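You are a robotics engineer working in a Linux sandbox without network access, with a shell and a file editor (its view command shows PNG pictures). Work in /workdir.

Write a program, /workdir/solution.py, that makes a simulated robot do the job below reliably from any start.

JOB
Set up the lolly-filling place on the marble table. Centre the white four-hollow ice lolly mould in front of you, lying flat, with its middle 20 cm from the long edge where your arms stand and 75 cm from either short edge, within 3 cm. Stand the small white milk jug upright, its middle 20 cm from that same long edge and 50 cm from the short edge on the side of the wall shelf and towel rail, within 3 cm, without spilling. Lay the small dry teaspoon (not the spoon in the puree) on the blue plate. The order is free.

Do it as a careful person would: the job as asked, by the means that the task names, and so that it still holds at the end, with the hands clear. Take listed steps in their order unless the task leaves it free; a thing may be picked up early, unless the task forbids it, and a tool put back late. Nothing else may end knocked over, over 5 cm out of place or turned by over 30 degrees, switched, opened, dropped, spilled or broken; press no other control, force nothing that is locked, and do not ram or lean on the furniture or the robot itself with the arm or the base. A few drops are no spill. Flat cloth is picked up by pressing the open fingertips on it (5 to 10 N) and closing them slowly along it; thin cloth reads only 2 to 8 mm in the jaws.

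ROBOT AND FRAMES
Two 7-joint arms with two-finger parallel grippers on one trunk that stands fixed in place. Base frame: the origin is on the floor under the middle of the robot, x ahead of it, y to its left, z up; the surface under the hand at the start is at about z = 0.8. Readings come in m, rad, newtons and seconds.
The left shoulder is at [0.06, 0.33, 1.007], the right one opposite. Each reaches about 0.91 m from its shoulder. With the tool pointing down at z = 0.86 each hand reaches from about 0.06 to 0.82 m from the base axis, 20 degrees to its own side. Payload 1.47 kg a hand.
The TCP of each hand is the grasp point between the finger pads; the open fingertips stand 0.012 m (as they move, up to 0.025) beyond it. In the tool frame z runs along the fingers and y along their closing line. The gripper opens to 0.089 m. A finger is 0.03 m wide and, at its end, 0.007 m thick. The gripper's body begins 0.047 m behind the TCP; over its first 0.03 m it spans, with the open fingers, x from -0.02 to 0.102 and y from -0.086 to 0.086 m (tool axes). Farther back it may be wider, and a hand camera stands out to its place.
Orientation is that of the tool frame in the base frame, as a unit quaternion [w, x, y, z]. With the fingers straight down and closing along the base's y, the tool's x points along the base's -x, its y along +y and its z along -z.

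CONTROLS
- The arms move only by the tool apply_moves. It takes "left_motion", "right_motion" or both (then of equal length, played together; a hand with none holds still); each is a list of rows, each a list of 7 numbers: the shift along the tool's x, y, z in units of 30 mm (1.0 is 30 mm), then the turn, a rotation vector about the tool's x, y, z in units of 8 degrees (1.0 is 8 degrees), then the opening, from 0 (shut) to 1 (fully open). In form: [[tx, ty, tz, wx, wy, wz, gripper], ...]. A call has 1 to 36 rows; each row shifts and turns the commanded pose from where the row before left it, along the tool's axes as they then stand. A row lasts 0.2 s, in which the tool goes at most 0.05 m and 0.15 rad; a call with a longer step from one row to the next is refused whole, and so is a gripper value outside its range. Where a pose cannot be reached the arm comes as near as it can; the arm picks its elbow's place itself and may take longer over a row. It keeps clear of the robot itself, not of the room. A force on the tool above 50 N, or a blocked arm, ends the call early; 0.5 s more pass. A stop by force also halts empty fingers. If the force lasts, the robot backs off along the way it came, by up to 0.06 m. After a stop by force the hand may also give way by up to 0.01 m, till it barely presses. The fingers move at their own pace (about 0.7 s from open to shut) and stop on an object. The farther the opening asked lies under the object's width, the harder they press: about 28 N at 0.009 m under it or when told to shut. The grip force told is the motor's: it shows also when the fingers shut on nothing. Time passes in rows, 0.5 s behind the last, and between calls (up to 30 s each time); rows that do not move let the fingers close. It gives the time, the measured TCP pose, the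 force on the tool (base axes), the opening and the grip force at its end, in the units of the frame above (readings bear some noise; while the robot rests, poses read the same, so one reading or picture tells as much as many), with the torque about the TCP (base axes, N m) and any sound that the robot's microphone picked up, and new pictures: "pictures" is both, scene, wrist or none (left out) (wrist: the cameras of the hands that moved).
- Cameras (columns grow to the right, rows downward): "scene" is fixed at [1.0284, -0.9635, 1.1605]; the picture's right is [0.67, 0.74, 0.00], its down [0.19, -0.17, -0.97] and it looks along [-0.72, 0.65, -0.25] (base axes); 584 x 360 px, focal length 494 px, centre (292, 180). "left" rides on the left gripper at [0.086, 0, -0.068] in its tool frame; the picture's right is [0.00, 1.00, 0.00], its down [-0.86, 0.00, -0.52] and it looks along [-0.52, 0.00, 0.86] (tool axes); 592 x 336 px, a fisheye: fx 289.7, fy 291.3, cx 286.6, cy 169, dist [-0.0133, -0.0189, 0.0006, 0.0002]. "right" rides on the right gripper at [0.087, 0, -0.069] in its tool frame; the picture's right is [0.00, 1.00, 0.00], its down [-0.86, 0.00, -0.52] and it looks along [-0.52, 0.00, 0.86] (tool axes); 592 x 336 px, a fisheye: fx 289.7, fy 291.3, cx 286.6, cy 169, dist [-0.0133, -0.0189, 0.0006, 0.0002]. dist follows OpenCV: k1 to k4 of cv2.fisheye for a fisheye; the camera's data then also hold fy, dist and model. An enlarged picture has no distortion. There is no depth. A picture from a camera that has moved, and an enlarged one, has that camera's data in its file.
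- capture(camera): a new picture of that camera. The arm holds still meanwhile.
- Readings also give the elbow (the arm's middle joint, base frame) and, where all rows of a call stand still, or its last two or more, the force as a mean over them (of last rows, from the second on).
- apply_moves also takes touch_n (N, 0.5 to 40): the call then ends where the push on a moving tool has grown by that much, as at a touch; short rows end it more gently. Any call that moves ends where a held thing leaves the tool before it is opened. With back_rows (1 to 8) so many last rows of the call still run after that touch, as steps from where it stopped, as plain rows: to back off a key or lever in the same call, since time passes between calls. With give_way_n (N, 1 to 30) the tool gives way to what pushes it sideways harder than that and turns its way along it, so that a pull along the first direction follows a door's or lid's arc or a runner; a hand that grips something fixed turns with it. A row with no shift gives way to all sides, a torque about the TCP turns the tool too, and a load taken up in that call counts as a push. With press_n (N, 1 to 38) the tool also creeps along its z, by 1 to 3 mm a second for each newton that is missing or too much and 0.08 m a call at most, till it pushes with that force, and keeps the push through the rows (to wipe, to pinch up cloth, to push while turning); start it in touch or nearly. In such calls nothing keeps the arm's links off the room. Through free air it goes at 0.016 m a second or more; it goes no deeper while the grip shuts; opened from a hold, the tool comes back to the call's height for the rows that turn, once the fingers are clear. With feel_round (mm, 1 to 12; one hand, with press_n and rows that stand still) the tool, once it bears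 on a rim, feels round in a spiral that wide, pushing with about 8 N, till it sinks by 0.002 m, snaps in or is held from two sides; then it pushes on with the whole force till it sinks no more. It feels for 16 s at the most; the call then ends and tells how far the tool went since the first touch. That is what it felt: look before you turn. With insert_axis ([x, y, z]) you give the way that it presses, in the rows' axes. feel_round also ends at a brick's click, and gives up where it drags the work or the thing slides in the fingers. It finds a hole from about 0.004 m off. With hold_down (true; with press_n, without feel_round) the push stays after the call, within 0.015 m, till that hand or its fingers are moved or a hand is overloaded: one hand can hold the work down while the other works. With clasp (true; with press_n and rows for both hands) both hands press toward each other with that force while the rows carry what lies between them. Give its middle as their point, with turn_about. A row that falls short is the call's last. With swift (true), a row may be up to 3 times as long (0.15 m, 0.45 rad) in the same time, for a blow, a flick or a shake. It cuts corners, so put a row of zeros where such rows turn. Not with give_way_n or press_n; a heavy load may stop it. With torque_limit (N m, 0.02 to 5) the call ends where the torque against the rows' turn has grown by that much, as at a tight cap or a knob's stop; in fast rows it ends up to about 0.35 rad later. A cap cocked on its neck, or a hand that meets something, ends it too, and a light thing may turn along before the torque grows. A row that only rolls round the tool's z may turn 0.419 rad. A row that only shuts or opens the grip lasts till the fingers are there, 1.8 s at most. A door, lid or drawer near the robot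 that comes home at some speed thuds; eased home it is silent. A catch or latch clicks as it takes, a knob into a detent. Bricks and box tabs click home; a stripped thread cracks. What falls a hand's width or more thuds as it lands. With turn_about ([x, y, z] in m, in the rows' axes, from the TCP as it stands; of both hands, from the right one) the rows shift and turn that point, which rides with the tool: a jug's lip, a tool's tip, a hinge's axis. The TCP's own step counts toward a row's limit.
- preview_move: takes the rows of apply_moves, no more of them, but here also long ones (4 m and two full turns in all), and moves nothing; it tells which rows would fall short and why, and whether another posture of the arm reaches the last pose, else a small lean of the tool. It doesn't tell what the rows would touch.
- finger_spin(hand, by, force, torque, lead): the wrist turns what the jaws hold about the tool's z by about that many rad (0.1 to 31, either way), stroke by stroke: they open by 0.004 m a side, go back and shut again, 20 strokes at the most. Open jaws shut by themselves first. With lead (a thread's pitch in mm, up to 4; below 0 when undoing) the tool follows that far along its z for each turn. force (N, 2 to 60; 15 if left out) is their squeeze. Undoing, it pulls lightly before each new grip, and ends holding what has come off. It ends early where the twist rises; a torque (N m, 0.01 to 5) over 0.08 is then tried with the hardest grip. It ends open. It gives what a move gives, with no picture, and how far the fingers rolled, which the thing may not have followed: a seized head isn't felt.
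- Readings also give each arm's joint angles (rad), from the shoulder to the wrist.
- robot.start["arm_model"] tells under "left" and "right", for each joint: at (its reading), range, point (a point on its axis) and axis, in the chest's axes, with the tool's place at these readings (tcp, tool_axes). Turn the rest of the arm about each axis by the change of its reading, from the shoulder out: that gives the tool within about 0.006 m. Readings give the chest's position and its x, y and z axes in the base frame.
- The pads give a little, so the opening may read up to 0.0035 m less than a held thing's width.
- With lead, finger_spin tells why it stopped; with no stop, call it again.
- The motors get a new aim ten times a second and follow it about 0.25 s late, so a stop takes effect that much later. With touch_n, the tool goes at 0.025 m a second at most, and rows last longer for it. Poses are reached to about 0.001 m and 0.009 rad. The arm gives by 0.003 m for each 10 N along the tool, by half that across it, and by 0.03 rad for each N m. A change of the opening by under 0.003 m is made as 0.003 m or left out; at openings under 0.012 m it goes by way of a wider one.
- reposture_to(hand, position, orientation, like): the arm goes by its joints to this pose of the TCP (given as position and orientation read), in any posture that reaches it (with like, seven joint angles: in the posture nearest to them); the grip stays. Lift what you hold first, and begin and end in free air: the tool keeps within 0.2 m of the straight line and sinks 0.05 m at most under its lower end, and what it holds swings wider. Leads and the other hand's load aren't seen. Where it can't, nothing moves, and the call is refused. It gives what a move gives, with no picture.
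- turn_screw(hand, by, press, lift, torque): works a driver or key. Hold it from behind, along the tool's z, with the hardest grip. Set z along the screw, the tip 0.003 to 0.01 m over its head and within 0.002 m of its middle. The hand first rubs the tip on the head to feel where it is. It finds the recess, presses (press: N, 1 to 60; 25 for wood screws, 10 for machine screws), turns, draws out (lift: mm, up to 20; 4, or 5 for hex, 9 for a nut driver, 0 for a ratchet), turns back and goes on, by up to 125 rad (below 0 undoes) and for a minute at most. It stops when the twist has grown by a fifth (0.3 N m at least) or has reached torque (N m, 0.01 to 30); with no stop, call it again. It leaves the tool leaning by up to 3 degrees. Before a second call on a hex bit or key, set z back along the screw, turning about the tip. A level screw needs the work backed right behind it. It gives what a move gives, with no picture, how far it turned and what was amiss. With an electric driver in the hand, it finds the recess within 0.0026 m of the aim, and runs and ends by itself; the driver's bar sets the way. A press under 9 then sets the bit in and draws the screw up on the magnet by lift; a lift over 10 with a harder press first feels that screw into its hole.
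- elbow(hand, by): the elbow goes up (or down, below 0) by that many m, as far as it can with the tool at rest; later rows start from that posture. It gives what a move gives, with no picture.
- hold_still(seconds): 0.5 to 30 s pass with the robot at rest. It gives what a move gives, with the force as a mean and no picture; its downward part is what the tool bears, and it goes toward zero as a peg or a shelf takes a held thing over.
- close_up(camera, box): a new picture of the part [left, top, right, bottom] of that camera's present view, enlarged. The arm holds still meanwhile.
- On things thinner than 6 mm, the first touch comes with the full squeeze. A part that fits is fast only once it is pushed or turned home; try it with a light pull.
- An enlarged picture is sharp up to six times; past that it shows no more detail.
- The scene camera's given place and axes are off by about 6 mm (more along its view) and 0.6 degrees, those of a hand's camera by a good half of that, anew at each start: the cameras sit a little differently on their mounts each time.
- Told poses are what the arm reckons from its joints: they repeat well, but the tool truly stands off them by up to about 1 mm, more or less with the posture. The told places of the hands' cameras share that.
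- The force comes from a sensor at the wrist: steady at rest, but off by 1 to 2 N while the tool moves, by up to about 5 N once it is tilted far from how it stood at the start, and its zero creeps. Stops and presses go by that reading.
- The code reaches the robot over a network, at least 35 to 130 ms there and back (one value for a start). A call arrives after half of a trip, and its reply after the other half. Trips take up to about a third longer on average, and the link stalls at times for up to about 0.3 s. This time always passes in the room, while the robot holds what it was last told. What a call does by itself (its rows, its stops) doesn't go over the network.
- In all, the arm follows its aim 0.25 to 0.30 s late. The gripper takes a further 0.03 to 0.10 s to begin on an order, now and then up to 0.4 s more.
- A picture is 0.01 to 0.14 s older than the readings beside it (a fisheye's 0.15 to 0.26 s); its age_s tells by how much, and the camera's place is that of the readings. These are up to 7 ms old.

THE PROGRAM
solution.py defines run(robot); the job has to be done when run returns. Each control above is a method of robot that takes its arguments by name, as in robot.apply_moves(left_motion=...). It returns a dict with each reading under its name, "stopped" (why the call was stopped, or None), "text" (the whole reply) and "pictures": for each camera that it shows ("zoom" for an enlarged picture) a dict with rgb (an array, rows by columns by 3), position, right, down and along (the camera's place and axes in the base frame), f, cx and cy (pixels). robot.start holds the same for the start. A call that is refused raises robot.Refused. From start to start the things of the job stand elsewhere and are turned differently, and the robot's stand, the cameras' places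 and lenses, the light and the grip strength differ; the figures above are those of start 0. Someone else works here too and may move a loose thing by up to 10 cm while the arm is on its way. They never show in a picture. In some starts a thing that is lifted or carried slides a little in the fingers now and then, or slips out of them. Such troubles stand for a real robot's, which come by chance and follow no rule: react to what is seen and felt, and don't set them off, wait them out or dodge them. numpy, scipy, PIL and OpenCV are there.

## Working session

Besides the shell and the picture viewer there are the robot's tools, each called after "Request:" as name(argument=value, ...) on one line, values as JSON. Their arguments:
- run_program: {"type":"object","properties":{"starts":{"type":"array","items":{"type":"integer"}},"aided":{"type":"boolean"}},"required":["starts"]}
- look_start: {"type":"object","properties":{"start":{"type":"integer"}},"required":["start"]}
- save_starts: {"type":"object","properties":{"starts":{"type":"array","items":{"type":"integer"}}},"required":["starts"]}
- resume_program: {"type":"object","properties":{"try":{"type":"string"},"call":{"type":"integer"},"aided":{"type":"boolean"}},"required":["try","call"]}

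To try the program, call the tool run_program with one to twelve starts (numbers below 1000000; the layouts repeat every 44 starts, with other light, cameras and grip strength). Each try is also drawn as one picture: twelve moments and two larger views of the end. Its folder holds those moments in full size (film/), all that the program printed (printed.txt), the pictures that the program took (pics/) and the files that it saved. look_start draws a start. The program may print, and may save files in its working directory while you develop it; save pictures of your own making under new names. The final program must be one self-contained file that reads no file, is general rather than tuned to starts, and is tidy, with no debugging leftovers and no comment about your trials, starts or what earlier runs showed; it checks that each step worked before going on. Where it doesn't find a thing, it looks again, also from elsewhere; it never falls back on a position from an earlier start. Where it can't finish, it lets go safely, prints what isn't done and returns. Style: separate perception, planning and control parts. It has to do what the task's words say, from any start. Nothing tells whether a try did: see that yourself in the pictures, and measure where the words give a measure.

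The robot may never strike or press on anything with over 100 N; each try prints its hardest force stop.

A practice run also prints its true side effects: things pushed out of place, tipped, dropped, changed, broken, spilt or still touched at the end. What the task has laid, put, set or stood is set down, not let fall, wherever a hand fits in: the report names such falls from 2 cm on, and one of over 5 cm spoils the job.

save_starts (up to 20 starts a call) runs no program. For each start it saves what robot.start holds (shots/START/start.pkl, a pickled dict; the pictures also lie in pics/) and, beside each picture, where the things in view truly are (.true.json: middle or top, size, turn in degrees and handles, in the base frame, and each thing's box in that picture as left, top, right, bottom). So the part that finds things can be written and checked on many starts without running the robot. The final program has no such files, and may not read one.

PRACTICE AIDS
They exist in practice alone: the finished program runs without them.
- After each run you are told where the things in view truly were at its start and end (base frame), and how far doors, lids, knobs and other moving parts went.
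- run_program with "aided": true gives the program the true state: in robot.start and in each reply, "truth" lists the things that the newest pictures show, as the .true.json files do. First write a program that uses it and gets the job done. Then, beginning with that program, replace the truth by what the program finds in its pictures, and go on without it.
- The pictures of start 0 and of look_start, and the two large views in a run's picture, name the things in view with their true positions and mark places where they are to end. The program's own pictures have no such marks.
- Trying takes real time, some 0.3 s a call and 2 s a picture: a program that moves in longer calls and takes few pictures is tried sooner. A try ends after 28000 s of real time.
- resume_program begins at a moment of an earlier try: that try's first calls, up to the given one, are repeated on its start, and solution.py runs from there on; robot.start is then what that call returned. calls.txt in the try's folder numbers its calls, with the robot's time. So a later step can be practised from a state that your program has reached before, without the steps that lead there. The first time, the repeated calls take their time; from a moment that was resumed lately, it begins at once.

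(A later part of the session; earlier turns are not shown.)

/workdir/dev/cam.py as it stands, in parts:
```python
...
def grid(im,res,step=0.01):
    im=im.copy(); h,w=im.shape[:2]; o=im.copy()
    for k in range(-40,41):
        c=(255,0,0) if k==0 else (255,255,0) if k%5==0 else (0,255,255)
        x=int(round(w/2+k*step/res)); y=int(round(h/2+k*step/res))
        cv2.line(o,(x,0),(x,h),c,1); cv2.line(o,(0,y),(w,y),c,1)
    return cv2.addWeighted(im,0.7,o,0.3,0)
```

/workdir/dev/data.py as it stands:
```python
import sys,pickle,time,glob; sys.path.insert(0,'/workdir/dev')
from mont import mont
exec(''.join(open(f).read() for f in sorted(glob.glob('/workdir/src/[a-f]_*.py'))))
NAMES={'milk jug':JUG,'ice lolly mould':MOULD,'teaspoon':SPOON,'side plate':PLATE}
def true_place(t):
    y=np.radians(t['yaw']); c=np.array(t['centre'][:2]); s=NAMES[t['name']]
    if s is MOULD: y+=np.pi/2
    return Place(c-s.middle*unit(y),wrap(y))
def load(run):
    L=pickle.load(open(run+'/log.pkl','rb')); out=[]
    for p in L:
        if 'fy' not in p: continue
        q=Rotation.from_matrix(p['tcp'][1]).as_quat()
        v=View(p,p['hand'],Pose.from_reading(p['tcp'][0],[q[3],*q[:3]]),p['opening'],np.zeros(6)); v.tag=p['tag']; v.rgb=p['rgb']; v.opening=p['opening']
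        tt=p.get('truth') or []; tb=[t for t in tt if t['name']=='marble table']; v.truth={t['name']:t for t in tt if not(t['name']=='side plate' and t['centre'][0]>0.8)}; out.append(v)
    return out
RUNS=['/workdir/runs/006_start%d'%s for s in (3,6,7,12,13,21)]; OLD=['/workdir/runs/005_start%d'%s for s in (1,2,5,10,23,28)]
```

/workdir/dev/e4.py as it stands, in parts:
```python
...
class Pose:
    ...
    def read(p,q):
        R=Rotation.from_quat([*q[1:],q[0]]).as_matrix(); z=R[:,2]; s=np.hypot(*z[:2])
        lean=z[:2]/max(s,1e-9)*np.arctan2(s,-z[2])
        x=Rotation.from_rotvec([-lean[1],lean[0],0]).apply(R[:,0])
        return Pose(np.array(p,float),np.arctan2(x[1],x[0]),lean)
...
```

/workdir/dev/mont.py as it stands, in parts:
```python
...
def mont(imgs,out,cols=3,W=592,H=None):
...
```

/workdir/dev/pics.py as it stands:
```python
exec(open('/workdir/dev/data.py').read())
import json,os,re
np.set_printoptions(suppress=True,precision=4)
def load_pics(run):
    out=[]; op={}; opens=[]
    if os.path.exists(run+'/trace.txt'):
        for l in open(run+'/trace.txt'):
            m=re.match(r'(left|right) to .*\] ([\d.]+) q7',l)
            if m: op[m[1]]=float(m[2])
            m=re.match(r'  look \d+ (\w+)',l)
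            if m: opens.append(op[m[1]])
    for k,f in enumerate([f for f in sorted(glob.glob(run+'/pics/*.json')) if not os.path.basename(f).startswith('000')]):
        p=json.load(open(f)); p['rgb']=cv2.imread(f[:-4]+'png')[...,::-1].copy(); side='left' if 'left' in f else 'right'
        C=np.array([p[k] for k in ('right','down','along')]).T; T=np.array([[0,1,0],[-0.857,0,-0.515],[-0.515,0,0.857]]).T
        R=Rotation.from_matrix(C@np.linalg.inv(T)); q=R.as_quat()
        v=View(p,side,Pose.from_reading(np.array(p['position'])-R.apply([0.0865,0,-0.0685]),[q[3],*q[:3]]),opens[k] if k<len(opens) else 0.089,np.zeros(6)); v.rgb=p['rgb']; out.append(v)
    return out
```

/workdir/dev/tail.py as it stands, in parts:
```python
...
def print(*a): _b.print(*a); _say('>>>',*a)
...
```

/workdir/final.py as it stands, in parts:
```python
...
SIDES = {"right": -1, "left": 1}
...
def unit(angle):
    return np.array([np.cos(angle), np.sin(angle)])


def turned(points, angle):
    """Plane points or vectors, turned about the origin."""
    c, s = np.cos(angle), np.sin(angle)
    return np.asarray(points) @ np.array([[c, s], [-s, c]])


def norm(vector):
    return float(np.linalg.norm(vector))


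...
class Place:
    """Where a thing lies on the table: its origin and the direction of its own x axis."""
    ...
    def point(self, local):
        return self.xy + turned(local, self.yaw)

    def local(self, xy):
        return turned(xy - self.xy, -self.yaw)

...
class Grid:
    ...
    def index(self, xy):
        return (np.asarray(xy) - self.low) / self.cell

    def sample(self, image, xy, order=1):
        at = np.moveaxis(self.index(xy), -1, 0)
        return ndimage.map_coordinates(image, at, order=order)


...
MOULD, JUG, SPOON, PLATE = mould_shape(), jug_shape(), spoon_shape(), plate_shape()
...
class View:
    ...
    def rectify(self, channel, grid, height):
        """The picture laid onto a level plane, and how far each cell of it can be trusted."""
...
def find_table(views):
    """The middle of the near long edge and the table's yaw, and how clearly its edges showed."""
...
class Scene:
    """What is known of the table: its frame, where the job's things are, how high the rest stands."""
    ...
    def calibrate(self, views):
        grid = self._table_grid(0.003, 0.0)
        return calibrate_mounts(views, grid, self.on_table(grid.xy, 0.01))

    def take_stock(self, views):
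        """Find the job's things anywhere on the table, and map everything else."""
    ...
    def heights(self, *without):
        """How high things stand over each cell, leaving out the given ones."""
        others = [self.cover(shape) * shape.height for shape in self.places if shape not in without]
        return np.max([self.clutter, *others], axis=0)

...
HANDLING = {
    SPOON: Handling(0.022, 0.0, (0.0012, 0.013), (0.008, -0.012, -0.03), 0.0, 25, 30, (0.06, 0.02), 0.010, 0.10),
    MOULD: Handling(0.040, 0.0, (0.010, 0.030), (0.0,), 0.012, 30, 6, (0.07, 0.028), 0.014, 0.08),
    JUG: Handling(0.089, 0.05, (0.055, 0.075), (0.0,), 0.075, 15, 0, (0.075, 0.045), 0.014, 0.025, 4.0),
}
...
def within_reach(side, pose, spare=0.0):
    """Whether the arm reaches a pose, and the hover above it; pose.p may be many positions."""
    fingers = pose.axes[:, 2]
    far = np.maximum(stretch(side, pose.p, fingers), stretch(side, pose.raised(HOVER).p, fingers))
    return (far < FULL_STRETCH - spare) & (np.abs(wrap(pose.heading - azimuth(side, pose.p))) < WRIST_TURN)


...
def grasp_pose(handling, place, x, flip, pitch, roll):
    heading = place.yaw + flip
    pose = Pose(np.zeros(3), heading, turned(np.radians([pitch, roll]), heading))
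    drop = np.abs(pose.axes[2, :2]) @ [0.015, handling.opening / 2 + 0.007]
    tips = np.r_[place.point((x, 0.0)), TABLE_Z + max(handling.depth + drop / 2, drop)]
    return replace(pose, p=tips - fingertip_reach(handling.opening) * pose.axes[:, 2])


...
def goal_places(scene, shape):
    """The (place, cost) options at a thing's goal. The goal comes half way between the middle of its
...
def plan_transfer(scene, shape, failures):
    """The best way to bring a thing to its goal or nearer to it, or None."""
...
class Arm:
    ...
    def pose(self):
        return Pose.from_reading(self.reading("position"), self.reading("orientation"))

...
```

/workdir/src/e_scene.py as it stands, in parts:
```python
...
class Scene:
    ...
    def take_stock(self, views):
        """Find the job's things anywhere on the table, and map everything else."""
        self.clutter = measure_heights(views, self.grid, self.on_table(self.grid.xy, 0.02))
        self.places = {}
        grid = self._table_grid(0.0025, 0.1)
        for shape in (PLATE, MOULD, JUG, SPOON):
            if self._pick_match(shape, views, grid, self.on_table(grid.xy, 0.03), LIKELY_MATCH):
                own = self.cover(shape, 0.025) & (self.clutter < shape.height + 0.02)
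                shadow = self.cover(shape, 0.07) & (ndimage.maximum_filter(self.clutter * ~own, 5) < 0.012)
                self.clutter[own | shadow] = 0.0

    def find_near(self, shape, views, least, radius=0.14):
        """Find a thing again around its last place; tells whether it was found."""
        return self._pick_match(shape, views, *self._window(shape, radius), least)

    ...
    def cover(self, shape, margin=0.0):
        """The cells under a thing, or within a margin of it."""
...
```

View /workdir/runs/010_start9/film.png

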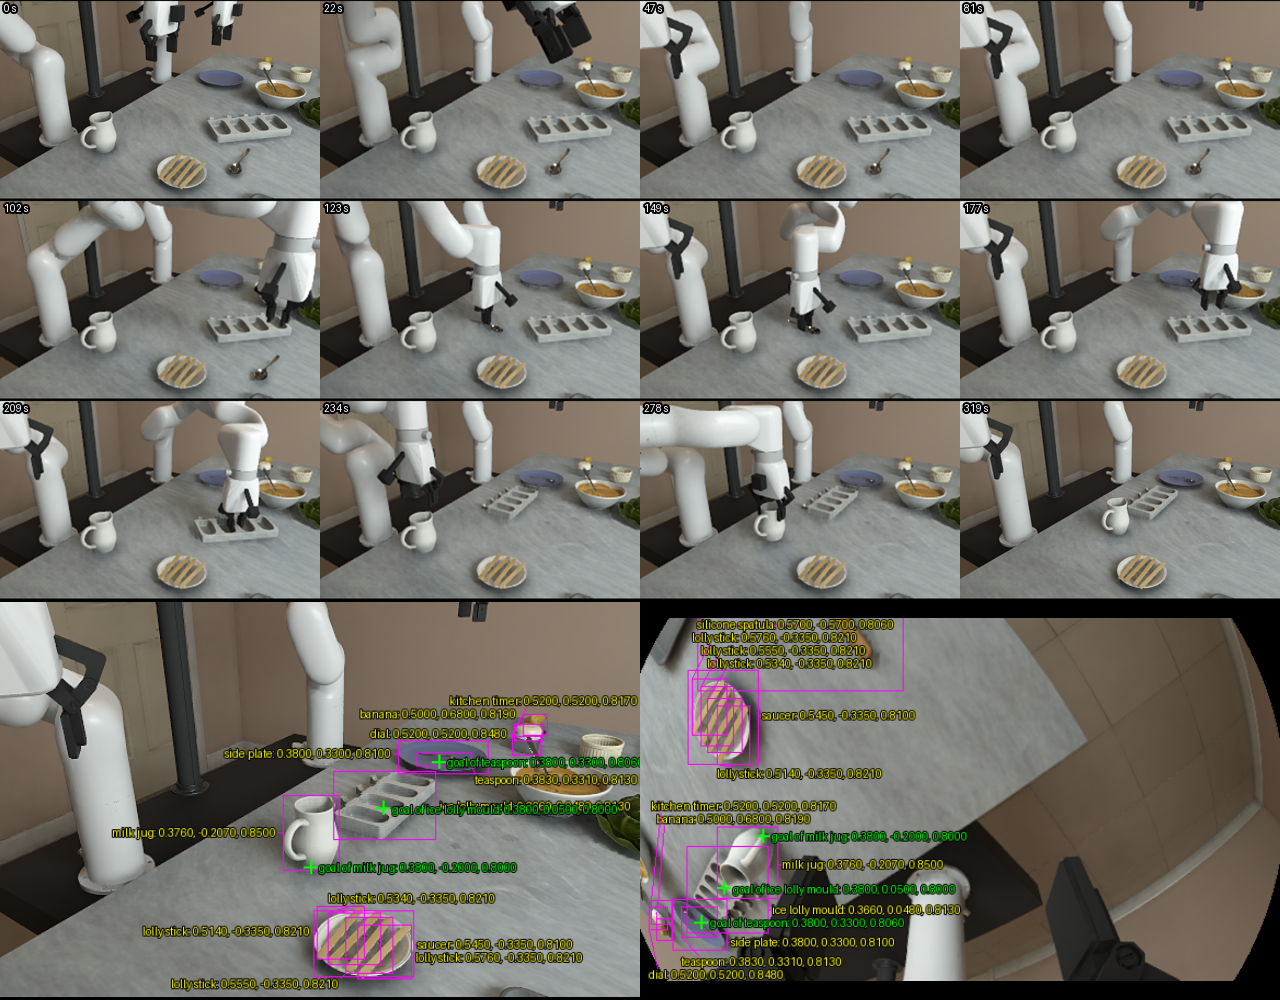

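```bash
cd /workdir && cat > dev/t13.py <<'EOF'
exec(open('/workdir/dev/pics.py').read())
import time,copy,sys
def scene_of(run):
    V=load_pics(run)[:12]; T,c=find_table(V); Scene(T).calibrate(V); S=Scene(find_table(V)[0]); S.take_stock(V); return S
rng=np.random.default_rng(0)
for run in sys.argv[1:]:
    S=scene_of('/workdir/runs/'+run); base=dict(S.places)
    for shape in (SPOON,MOULD,JUG,PLATE):
        out=[]
        for a in np.radians(np.arange(0,360,30)):
            S.places=dict(base)
            if shape in (MOULD,JUG): S.places[SPOON]=Place(base[PLATE].xy,0.)
            if shape is JUG: S.places[MOULD]=next(goal_places(S,MOULD))[0]
            P=Place(base[shape].xy+0.1*unit(a),base[shape].yaw+rng.uniform(-.3,.3))
            pts=P.point(shape.footprint)
            if S.grid.sample(S.heights(shape),pts,0).max()>0.012: tag='x'
            else: tag=''
            S.places[shape]=P
            t=time.time(); T=plan_transfer(S,SPOON if shape is PLATE else shape,Counter())
            out.append(f"{np.degrees(a):.0f}{tag}:"+('NONE' if T is None else f"{T.grasp.side[0]}{np.degrees(turned(T.grasp.pose.lean,-T.grasp.pose.heading)).round().astype(int).tolist()}{'F' if T.final else 'h'}{max(l for _,l in T.route)*1000:.0f}"))
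        print(run,shape.name,' '.join(out),flush=True)
EOF
time python3 dev/t13.py 010_start10 009_start2 010_start7 010_start13
```

```text
010_start10 teaspoon 0:r[0, -24]F30 30:r[25, -18]F30 60:r[25, -6]F30 90x:r[15, 0]F36 120x:r[0, 0]h36 150x:r[0, 0]h36 180x:r[0, 0]h36 210x:r[20, 0]F35 240x:NONE 270x:r[15, 0]F30 300x:r[25, 9]F30 330x:r[15, -18]F30
010_start10 mould 0:r[30, 6]F44 30x:NONE 60x:r[30, 6]F39 90x:NONE 120x:r[0, 0]F34 150:r[0, 0]F34 180x:r[0, 0]F34 210x:r[0, 0]F34 240x:r[0, 0]F34 270:r[0, 0]F34 300:r[15, 0]F34 330:r[30, 0]F34
010_start10 jug 0:r[0, 0]F29 30:r[0, 0]F14 60:r[0, 0]F14 90x:r[0, 0]F34 120x:r[0, 0]F34 150x:r[0, 0]F34 180:r[0, 0]F29 210:r[0, 0]F14 240:r[0, 0]F14 270:r[0, 0]F14 300:r[0, 0]F14 330:r[0, 0]F14
010_start10 plate 0x:r[0, -6]h25 30:r[0, -6]h25 60x:r[0, -6]h25 90x:r[0, -6]h25 120x:r[0, -6]h25 150x:r[0, -6]F30 180x:r[0, -6]F30 210x:r[0, -6]F30 240:r[0, -6]F30 270:r[0, -6]F30 300:r[0, -6]F30 330x:r[0, -6]h25
009_start2 teaspoon 0:r[25, -21]F30 30:r[0, 30]h17 60x:r[20, -21]h36 90x:r[25, -3]h36 120x:l[25, 0]F36 150x:l[25, 6]F36 180x:l[25, 6]F36 210x:r[0, 0]h35 240x:r[0, 0]h35 270x:r[0, -6]h40 300x:r[25, -9]h40 330x:r[25, -15]F30
009_start2 mould 0:NONE 30x:l[30, 3]F49 60x:l[20, 0]F44 90x:NONE 120x:l[0, 0]F29 150:l[0, 0]F29 180x:r[0, 0]F29 210x:r[0, 0]F29 240x:r[0, 0]F29 270:l[25, 0]F29 300:l[30, 0]F29 330:NONE
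009_start2 jug 0:r[0, 0]F24 30:r[0, 0]F14 60:r[0, 0]F14 90:l[0, 0]F14 120x:l[0, 0]F39 150x:l[0, 0]F39 180:r[0, 0]F39 210:r[0, 0]F14 240:r[0, 0]F14 270:r[0, 0]F14 300:r[0, 0]F14 330:r[0, 0]F14
009_start2 plate 0x:r[10, -6]h10 30:r[10, -6]h10 60:r[10, -6]h10 90:r[10, -6]h10 120x:r[10, -6]h10 150x:r[10, -6]h10 180x:r[10, -6]h10 210x:r[10, -6]F30 240x:r[10, -6]F30 270:r[10, -6]F30 300x:r[10, -6]h10 330x:r[10, -6]h10
010_start7 teaspoon 0:r[25, 0]h20 30:l[25, 6]F30 60x:l[20, 0]F36 90x:l[5, 0]F36 120x:l[0, 0]F36 150x:l[0, 0]F36 180x:l[0, 0]F36 210x:l[0, 0]F40 240x:r[0, 0]h40 270:l[25, 12]F45 300x:r[-10, 0]h45 330:r[0, 6]h25
010_start7 mould 0x:l[10, 0]F44 30x:l[5, 0]F44 60x:l[0, 0]F24 90x:l[0, 0]F14 120x:l[0, 0]F14 150x:r[0, 0]F14 180:l[0, 0]F14 210:l[0, 0]F14 240:l[0, 0]F29 270:l[0, 0]F14 300:r[5, 0]F14 330:l[15, 0]F14
010_start7 jug 0:r[0, 0]F34 30:l[0, 0]F14 60:l[0, 0]F14 90:l[0, 0]F34 120x:l[0, 0]F34 150x:l[0, 0]F39 180x:l[0, 0]F39 210x:l[0, 0]F39 240:r[0, 0]F14 270:r[0, 0]F14 300:r[0, 0]F14 330:r[0, 0]F14
010_start7 plate 0x:l[25, 0]F30 30x:r[0, 0]h10 60x:l[25, 0]F30 90x:l[25, 0]F30 120x:l[25, 0]F30 150x:l[25, 0]F30 180x:l[25, 0]F30 210:l[25, 0]F30 240:l[25, 0]F30 270:l[25, 0]F30 300x:l[25, 0]F30 330x:l[25, 0]F30
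010_start13 teaspoon 0:r[10, -3]F30 30:r[0, -3]F30 60:r[0, 0]F30 90x:r[0, 0]F36 120x:r[0, 0]F36 150x:r[0, 0]F36 180x:r[0, 0]F36 210x:r[0, 0]F35 240x:r[0, 0]F35 270:r[0, 0]F30 300x:r[-10, 0]F30 330x:r[-10, 0]F30
010_start13 mould 0:r[5, 0]F39 30x:r[10, 3]F44 60x:r[0, 0]F44 90x:l[0, 0]F14 120x:l[0, 0]F14 150x:l[0, 0]F14 180:l[0, 0]F29 210x:r[0, 0]F29 240x:r[0, 0]F29 270:r[0, 0]F29 300:r[0, 0]F14 330:r[0, 0]F14
010_start13 jug 0:r[0, 0]F19 30:r[0, 0]F14 60:r[0, 0]F14 90:r[0, 0]F19 120x:r[0, 0]F34 150x:r[0, 0]F34 180:r[0, 0]F19 210:r[0, 0]F14 240:r[0, 0]F14 270:r[0, 0]F14 300:r[0, 0]F14 330:r[0, 0]F14
010_start13 plate 0:r[0, 0]h10 30:r[0, 0]h10 60x:r[0, 0]h10 90:r[0, 0]h10 120x:r[0, 0]h10 150x:r[0, 0]F30 180x:r[0, 0]F30 210x:r[0, 0]F30 240:r[0, 0]F30 270:r[0, 0]F30 300x:r[0, 0]F30 330x:r[0, 0]F30
real	3m6.619s
user	3m7.071s
sys	0m0.624s
```

```bash
cd /workdir && cat > dev/t14.py <<'EOF'
exec(open('/workdir/dev/pics.py').read())
import time,copy,sys
ims=[]
for run in sys.argv[1:]:
    V=load_pics('/workdir/runs/'+run)[:12]; T,c=find_table(V); Scene(T).calibrate(V); S=Scene(find_table(V)[0]); S.take_stock(V)
    tot=0;W=0
    for v in V:
        im,w=v.rectify('grey',S.grid,0); tot=tot+w*im; W=W+w
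    g=np.exp(tot/np.maximum(W,1e-3)); g=np.clip(g,0,255).astype(np.uint8); g=np.dstack([g]*3)
    H=S.clutter; col=cv2.applyColorMap(np.clip(H/0.06*255,0,255).astype(np.uint8),cv2.COLORMAP_JET)[...,::-1]
    g[H>0]=(0.3*g+0.7*col)[H>0]
    ims.append(g[::-1,::-1])
mont(ims,'v.png',2,800)
EOF
cat dev/mont.py; python3 dev/t14.py 010_start10 009_start2 010_start7 010_start13 010_start9 010_start4
```

```text
import pickle,cv2,numpy as np,sys
def mont(imgs,out,cols=3,W=592,H=None):
    cells=[]
    for im in imgs:
        s=W/im.shape[1]
        if H: s=min(s,H/im.shape[0])
        cells.append(cv2.resize(im,None,fx=s,fy=s,interpolation=cv2.INTER_AREA if s<1 else cv2.INTER_LINEAR))
    rows=[]
    for i in range(0,len(cells),cols):
        r=cells[i:i+cols]; h=max(c.shape[0] for c in r)
        row=np.zeros((h,W*cols,3),np.uint8)
        for k,c in enumerate(r):
            if c.ndim==2: c=np.dstack([c]*3)
            row[:c.shape[0],k*W:k*W+c.shape[1]]=c
        rows.append(row)
    cv2.imwrite(out,np.vstack(rows)[...,::-1])
if __name__=='__main__':
    L=pickle.load(open(sys.argv[1]+'/log.pkl','rb'))
    idx=[int(a) for a in sys.argv[2:]] or range(len(L))
    print([(i,L[i]['tag'],L[i]['rgb'].shape) for i in idx])
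    mont([L[i]['rgb'] for i in idx],'/workdir/v.png')
```

View /workdir/v.png

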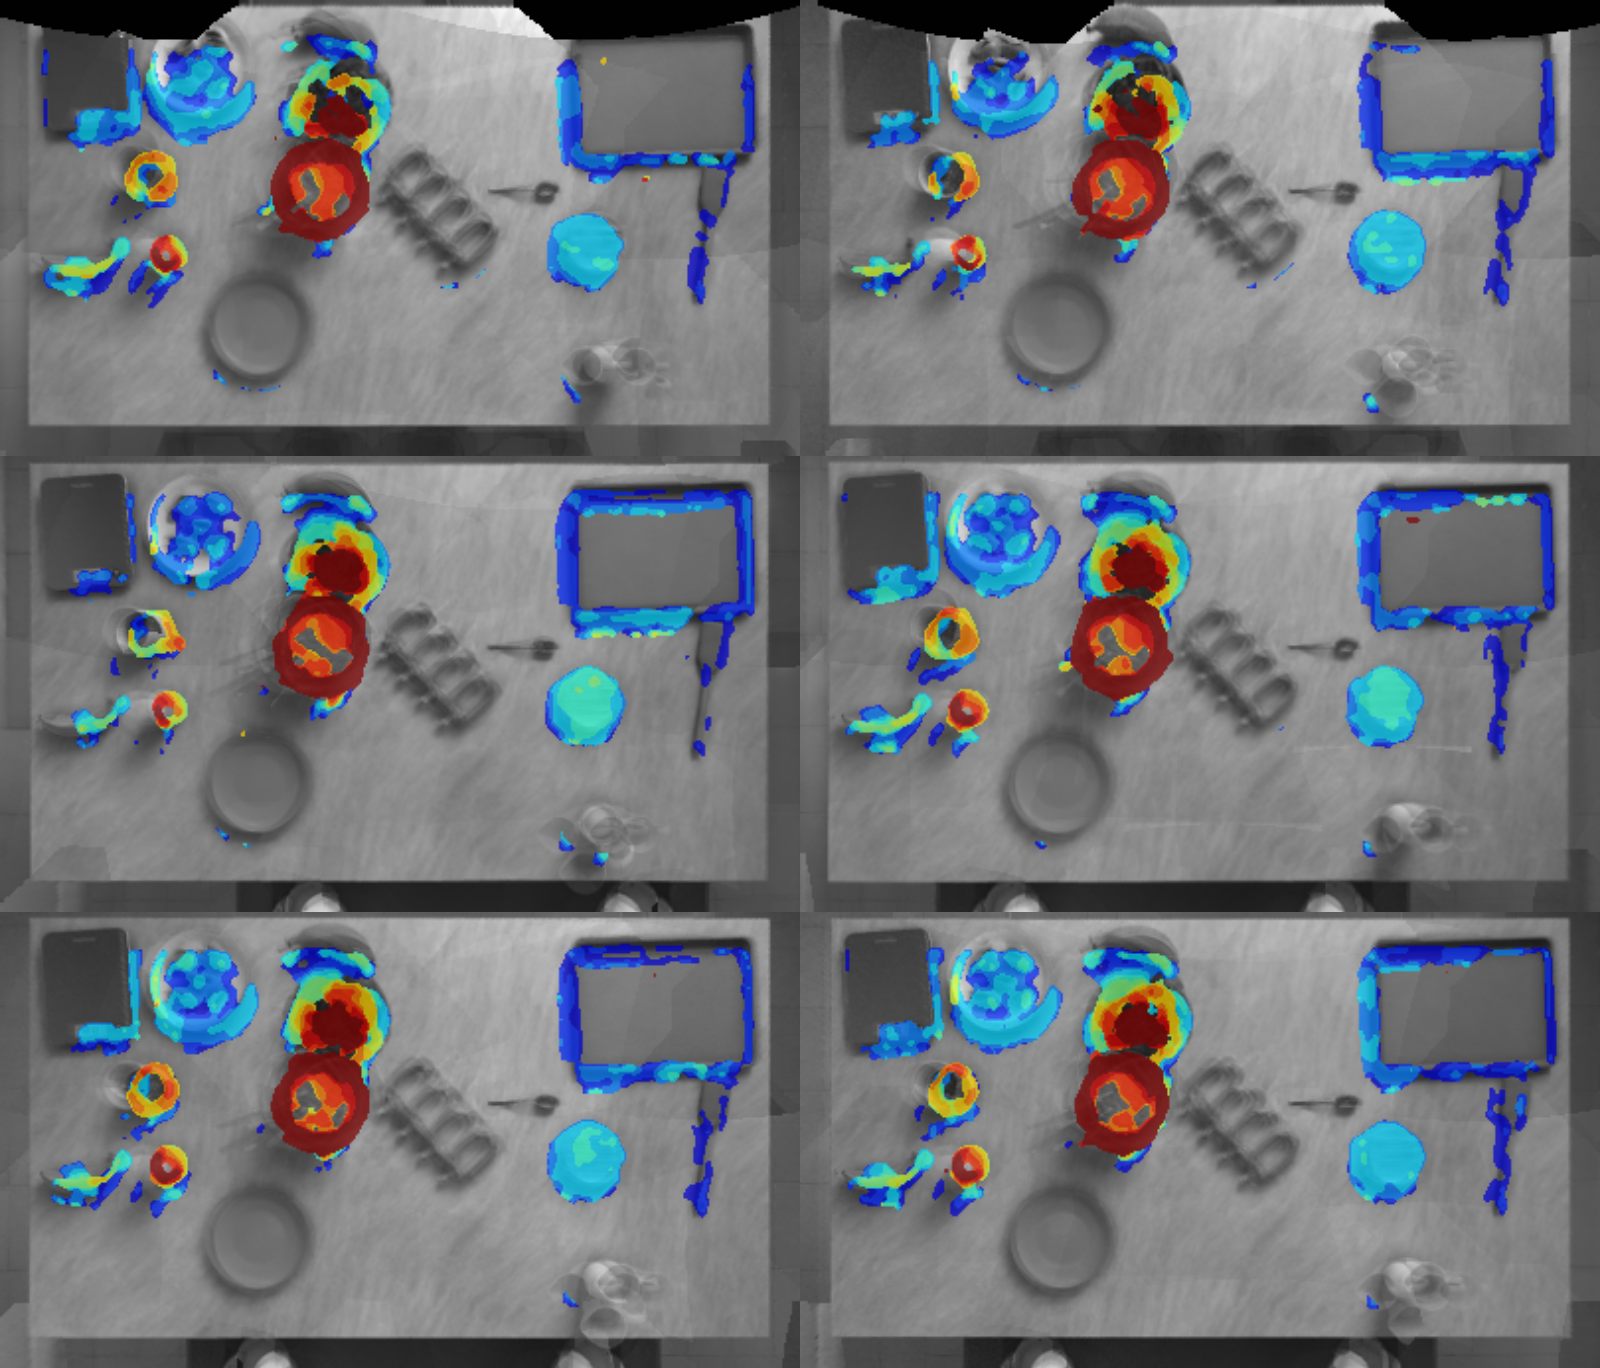

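```bash
cd /workdir && cat > dev/t15.py <<'EOF'
exec(open('/workdir/dev/pics.py').read())
import sys
for run in sys.argv[1:]:
    V=load_pics(run)[:12]; T,c=find_table(V); Scene(T).calibrate(V); S=Scene(find_table(V)[0]); S.take_stock(V)
    lab,n=ndimage.label(S.clutter>0); out=[]
    for k in range(1,n+1):
        m=lab==k; xy=S.table.local(S.grid.xy[m].mean(0))
        if m.sum()<200 and abs(xy[1])<0.5 and xy[0]<0.6: out.append(f"({xy[0]:.2f},{xy[1]:.2f}) {m.sum()} h{S.clutter[m].max()*1000:.0f}")
    print(run[-10:],'; '.join(out),flush=True)
EOF
python3 dev/t15.py runs/009_* runs/010_*
cat > dev/moves.py <<'EOF'
import re,sys,numpy as np
for run in sys.argv[1:]:
    last={}; held=None; out=[]
    for l in open(run+'/trace.txt'):
        m=re.match(r'  match (\w+) (\d+) True \(([\d.]+), array\(\[\s*([-\d.]+)\s*,\s*([-\d.]+)\s*\]\), (-?\d+)',l)
        if l.startswith('grip 0.0 ') or l.startswith('grip 0.05 '): held=cur
        if l.startswith('PLAN'): cur=l.split()[1]
        if m:
            p=np.array([float(m[4]),float(m[5])])
            if m[1] in last and np.linalg.norm(p-last[m[1]])>0.02 and held!=m[1]: out.append(f"{m[1]} {last[m[1]].round(3)} by {(p-last[m[1]]).round(3)}")
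            last[m[1]]=p
            if held==m[1]: held=None
    print(run,out)
EOF
python3 dev/moves.py runs/007* runs/008* runs/009_* runs/010_*
```

```text
009_start0 (0.06,-0.34) 37 h15; (0.10,0.37) 16 h15; (0.25,0.50) 8 h5; (0.39,0.26) 3 h90; (0.55,-0.33) 14 h15
09_start10 (0.07,-0.35) 43 h20; (0.07,0.29) 24 h20; (0.08,0.25) 1 h15; (0.10,0.36) 23 h20; (0.25,0.50) 19 h5; (0.29,-0.15) 1 h10; (0.30,-0.15) 1 h15; (0.30,-0.16) 1 h15; (0.31,-0.17) 9 h20; (0.32,-0.18) 1 h15; (0.33,-0.19) 1 h10; (0.33,-0.19) 1 h5
09_start12 (0.07,-0.35) 21 h15; (0.09,0.35) 7 h15; (0.12,0.38) 21 h15
009_start2 (0.05,-0.35) 54 h25; (0.07,0.31) 10 h20; (0.08,0.26) 2 h15; (0.08,0.24) 1 h15; (0.08,0.33) 1 h10; (0.08,0.33) 1 h5; (0.09,0.36) 18 h15; (0.26,0.48) 6 h5; (0.28,-0.11) 9 h15; (0.30,-0.15) 1 h10; (0.30,-0.16) 1 h10; (0.30,-0.16) 1 h15; (0.31,-0.17) 4 h15; (0.32,-0.18) 1 h15; (0.32,-0.18) 1 h15; (0.32,-0.19) 1 h10; (0.33,-0.19) 1 h10; (0.59,0.45) 4 h5
09_start21 (0.04,-0.34) 53 h25; (0.08,0.31) 20 h20; (0.10,0.36) 47 h20; (0.28,-0.11) 20 h15; (0.30,-0.15) 1 h5; (0.30,-0.15) 1 h5; (0.30,-0.16) 1 h15; (0.31,-0.17) 4 h15; (0.39,0.27) 9 h5; (0.40,0.50) 2 h25
09_start23 (0.06,-0.35) 26 h15; (0.07,0.31) 9 h25; (0.09,0.35) 11 h15; (0.28,-0.12) 8 h15; (0.30,-0.16) 6 h15; (0.31,-0.17) 1 h15; (0.32,-0.18) 1 h15; (0.32,-0.18) 1 h10; (0.32,-0.19) 1 h10; (0.39,0.27) 2 h5; (0.42,0.45) 6 h40
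010_start1 (0.06,-0.36) 23 h15; (0.07,0.27) 8 h20; (0.08,0.25) 2 h20; (0.10,0.37) 36 h20; (0.28,-0.09) 7 h15; (0.30,-0.15) 1 h15; (0.30,-0.16) 1 h15; (0.32,-0.17) 11 h15; (0.38,0.28) 51 h30; (0.40,0.25) 1 h45
10_start10 (0.07,-0.35) 50 h20; (0.07,0.27) 6 h15; (0.07,0.30) 1 h10; (0.08,0.25) 3 h15; (0.08,0.31) 3 h20; (0.08,0.24) 1 h10; (0.10,0.36) 22 h20; (0.28,-0.11) 16 h20; (0.30,-0.16) 1 h15; (0.30,-0.16) 1 h15; (0.31,-0.17) 1 h20; (0.31,-0.17) 1 h20; (0.32,-0.17) 1 h15; (0.58,0.25) 2 h130
10_start13 (0.06,-0.34) 34 h20; (0.07,0.32) 17 h20; (0.31,-0.16) 2 h15; (0.31,-0.17) 1 h10
010_start4 (0.07,-0.35) 26 h15; (0.39,0.26) 11 h5
010_start6 (0.04,-0.35) 53 h25; (0.04,-0.41) 35 h15; (0.31,-0.17) 1 h15; (0.31,-0.17) 1 h15; (0.32,-0.18) 1 h15; (0.32,-0.18) 1 h15; (0.32,-0.19) 1 h15; (0.33,-0.19) 1 h15; (0.33,-0.19) 1 h10; (0.34,-0.20) 1 h10; (0.38,0.28) 47 h20; (0.39,0.24) 3 h105
010_start7 (0.05,-0.41) 40 h25; (0.08,-0.34) 40 h20; (0.07,0.31) 5 h25; (0.09,0.36) 16 h20; (0.11,0.37) 1 h10; (0.26,0.48) 5 h5; (0.30,0.32) 5 h40; (0.39,0.27) 15 h80; (0.42,0.49) 9 h10; (0.58,0.42) 8 h15
010_start8 (0.04,-0.41) 55 h15; (0.06,-0.35) 36 h25; (0.10,0.37) 9 h15; (0.38,0.28) 17 h15; (0.52,0.50) 2 h25
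010_start9 (0.07,-0.34) 31 h20; (0.34,0.16) 8 h10; (0.42,0.28) 14 h5
runs/007_start3 ['teaspoon [ 0.652 -0.197] by [ 0.031 -0.067]']
runs/008_start5 []
runs/009_start0 []
runs/009_start10 []
runs/009_start12 []
runs/009_start2 []
runs/009_start21 []
runs/009_start23 []
runs/010_start1 ['teaspoon [ 0.751 -0.249] by [ 0.046 -0.055]']
runs/010_start10 ['teaspoon [ 0.75  -0.299] by [0.081 0.024]']
runs/010_start13 []
runs/010_start4 []
runs/010_start6 []
runs/010_start7 ['teaspoon [ 0.65  -0.101] by [ 0.026 -0.081]']
runs/010_start8 []
runs/010_start9 ['teaspoon [ 0.65  -0.201] by [0.066 0.012]']
```

```bash
cd /workdir && cat > dev/t16.py <<'EOF'
import pickle,glob,numpy as np
for run in sorted(glob.glob('runs/00[56]*')):
    L=pickle.load(open(run+'/log.pkl','rb')); last={}; out=[]
    for p in L:
        for t in p.get('truth') or []:
            n=t['name']
            if n in('milk jug','ice lolly mould','teaspoon') or (n=='side plate' and t['centre'][0]<0.8):
                c=np.array(t['centre'][:2])
                if n in last and np.linalg.norm(c-last[n])>0.02: out.append(f"{n[-5:]}@{p['tag']}:{(c-last[n]).round(3)}")
                last[n]=c
    print(run,out)
EOF
python3 dev/t16.py
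```

```text
runs/005_start1 ['k jug@jug held:[0.08  0.158]', 'mould@mould held:[-0.234  0.072]', 'spoon@after:[ 0.031 -0.081]', 'spoon@spoon held:[-0.111  0.329]', 'spoon@spoon held:[-0.189  0.28 ]']
runs/005_start10 ['k jug@jug held:[0.081 0.158]', 'mould@mould held:[-0.232  0.073]', 'spoon@spoon held:[-0.081  0.297]', 'spoon@after:[-0.058  0.079]']
runs/005_start2 ['k jug@jug held:[0.08  0.158]', 'mould@mould held:[-0.231  0.073]', 'spoon@spoon held:[-0.081  0.178]', 'spoon@after:[-0.055  0.126]', 'spoon@spoon held:[-0.134  0.214]']
runs/005_start23 ['k jug@jug held:[0.08 0.16]', 'mould@after:[-0.046  0.038]', 'mould@mould held:[-0.185  0.035]', 'spoon@spoon held:[-0.08   0.176]', 'spoon@spoon held:[-0.189  0.35 ]']
runs/005_start28 ['k jug@jug held:[0.081 0.159]', 'mould@mould held:[-0.233  0.071]', 'spoon@spoon held:[-0.08   0.296]', 'spoon@spoon held:[-0.189  0.232]']
runs/005_start5 ['k jug@jug held:[0.081 0.159]', 'mould@mould held:[-0.233  0.072]', 'spoon@spoon held:[-0.08   0.177]', 'spoon@spoon held:[-0.188  0.35 ]']
runs/006_start12 ['k jug@milk jug held:[ 0.041 -0.013]', 'mould@ice lolly mould held:[-0.277  0.016]', 'spoon@after:[-0.015  0.086]']
runs/006_start13 ['mould@ice lolly mould near:[-0.097  0.009]', 'spoon@teaspoon held:[-0.075  0.277]', 'mould@teaspoon held:[-0.043  0.05 ]', 'spoon@teaspoon held:[-0.223  0.245]']
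runs/006_start21 ['k jug@milk jug held:[ 0.04  -0.008]', 'mould@ice lolly mould near:[-0.016  0.049]', 'spoon@teaspoon held:[-0.061  0.186]', 'mould@teaspoon held:[-0.057  0.087]', 'spoon@after:[-0.055  0.08 ]']
runs/006_start3 ['k jug@milk jug held:[ 0.07 -0.01]', 'mould@ice lolly mould held:[-0.244  0.019]', 'spoon@teaspoon held:[-0.052  0.19 ]', 'spoon@teaspoon held:[-0.236  0.354]']
runs/006_start6 ['k jug@milk jug held:[ 0.035 -0.036]', 'mould@ice lolly mould held:[-0.274 -0.038]', 'spoon@teaspoon near:[-0.007  0.066]', 'spoon@teaspoon at:[-0.003  0.031]']
runs/006_start7 ['k jug@milk jug held:[0.057 0.031]', 'mould@ice lolly mould held:[-0.251 -0.012]', 'spoon@teaspoon held:[-0.041  0.195]', 'spoon@teaspoon held:[-0.229  0.349]']
```

```bash
cd /workdir && python3 - <<'EOF'
s=open('src/e_scene.py').read()
old=s[s.index("                own = self.cover(shape, 0.025)"):s.index("    def find_near")]
new='''                self._unclutter(shape)

    def _unclutter(self, shape):
        """Take a thing off the clutter map, with the low traces and specks that its shadow leaves."""
        self.clutter[self.cover(shape, 0.025) & (self.clutter < shape.height + 0.02)] = 0.0
        patches, _ = ndimage.label(self.clutter > 0)
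        speck = (np.bincount(patches.ravel())[patches] < 80) & (self.clutter < 0.03)
        low = ndimage.maximum_filter(self.clutter, 5) < 0.012
        self.clutter[self.cover(shape, 0.08) & (speck | low)] = 0.0

'''
open('src/e_scene.py','w').write(s.replace(old,new))
EOF
cat > dev/t17.py <<'EOF'
exec(open('/workdir/dev/data.py').read())
h=HANDLING[MOULD]
for name,pts,P,R in (('now',[(0,0)],30,6),('p45',[(0,0)],45,6),('walls',[(0,0),(0,.06),(0,-.06)],30,6),('walls35',[(0,0),(0,.06),(0,-.06)],35,6),('r12',[(0,0)],35,12)):
  for ty in (-0.05,0,0.05,0.1,0.15):
    out=''
    for a in np.radians([-60,-45,-30,-15,0,15]):
      for dy in (-0.3,0,0.3):
        pl=Place(np.array([0.7176,ty-0.0866])+0.1*unit(a),np.radians(-47)+dy); ok=False
        for pt in pts:
          p2=Place(pl.point(pt),pl.yaw)
          ok=ok or any(within_reach(s,grasp_pose(h,p2,0,f,p,r)) for s in SIDES for f in (0,np.pi) for p in range(-P,P+1,5) for r in (-R,0,R))
        out+='.' if ok else 'X'
      out+=' '
    print(name,ty,out)
EOF
python3 dev/t17.py; cat dev/x_lean.py
```

```text
now -0.05 ... X.. X.. XX. XX. XX. 
now 0 ... X.. XX. XX. XXX XXX 
now 0.05 X.. XX. XX. XXX XXX XXX 
now 0.1 X.. XX. XXX XXX XXX X.. 
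now 0.15 ... X.. X.. X.. X.. X.. 
p45 -0.05 ... ... X.. X.. X.. XX. 
p45 0 ... X.. X.. XX. X.. X.. 
p45 0.05 ... ... X.. X.. ... ... 
p45 0.1 ... ... ... ... ... ... 
p45 0.15 ... ... ... ... ... ... 
walls -0.05 ... ... ... ... ... X.. 
walls 0 ... ... ... X.. X.. X.. 
walls 0.05 ... ... X.. X.. .X. ... 
walls 0.1 ... ... ... ... ... ... 
walls 0.15 ... ... ... ... ... ... 
walls35 -0.05 ... ... ... ... ... X.. 
walls35 0 ... ... ... X.. X.. ... 
walls35 0.05 ... ... ... ... ... ... 
walls35 0.1 ... ... ... ... ... ... 
walls35 0.15 ... ... ... ... ... ... 
r12 -0.05 ... ... ... X.. X.. X.. 
r12 0 ... ... X.. X.. XX. XX. 
r12 0.05 ... X.. X.. XX. X.. ... 
r12 0.1 ... ... ... ... ... ... 
r12 0.15 ... ... ... ... ... ... 

def run(robot):
    job=Job(robot); job.park('left','right'); arm=job.arms['right']
    def truth():
        r=robot.capture(camera='scene')
        t=[t for t in r['truth'] if t['name']=='teaspoon'][0]
        return Place(np.array(t['centre'][:2]),np.radians(t['yaw'])),t
    H=HANDLING[SPOON]; place,t=truth(); home=Place(place.xy+[-0.0,0.02],place.yaw)
    for pitch,roll,x in ((0,0,0.01),(15,0,0.004),(-15,0,0.004),(25,0,0.004),(-25,0,0.004),(0,9,0.01),(0,15,0.01),(0,21,0.01),(0,27,0.01),(0,33,0.01),(0,21,0.004),(0,0,-0.03),(0,0,-0.015),(0,15,0.004),(0,27,0.014),(0,21,0.01),(15,15,0.01)):
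        place,t=truth()
        pose=grasp_pose(H,place,x,0.0,pitch,roll); g=Grasp('right',(),pose,0.0,0.0); hand=Hand(arm,SPOON,g)
        arm.travel(pose.raised(0.03 if arm.pose.p[2]<0.9 else 0.14),H.opening)
        try:
            hand.sink_to(0.015); p2,_=truth()
            if norm(p2.xy-place.xy)>0.003: print('moved'); arm.move(arm.pose.raised(0.04),0.1); continue
            hand.take(); w=arm.reading('opening')
            hand.carry([pose.raised(0.015),pose.carried(place,home).raised(0.015)])
            _,t2=truth(); print(pitch,roll,x,'OK',w,arm.reading('opening'),'tilt before',t['tilt'],'held',t2['tilt'],t2['foot_top_z'])
        except Setback as e: print(pitch,roll,x,'FAIL',e,'tilt before',t['tilt'])
        if hand.holds: arm.touch_down(0.022,3.5)
        arm.grip(H.opening); arm.move(arm.pose.raised(0.03),0.08)
```

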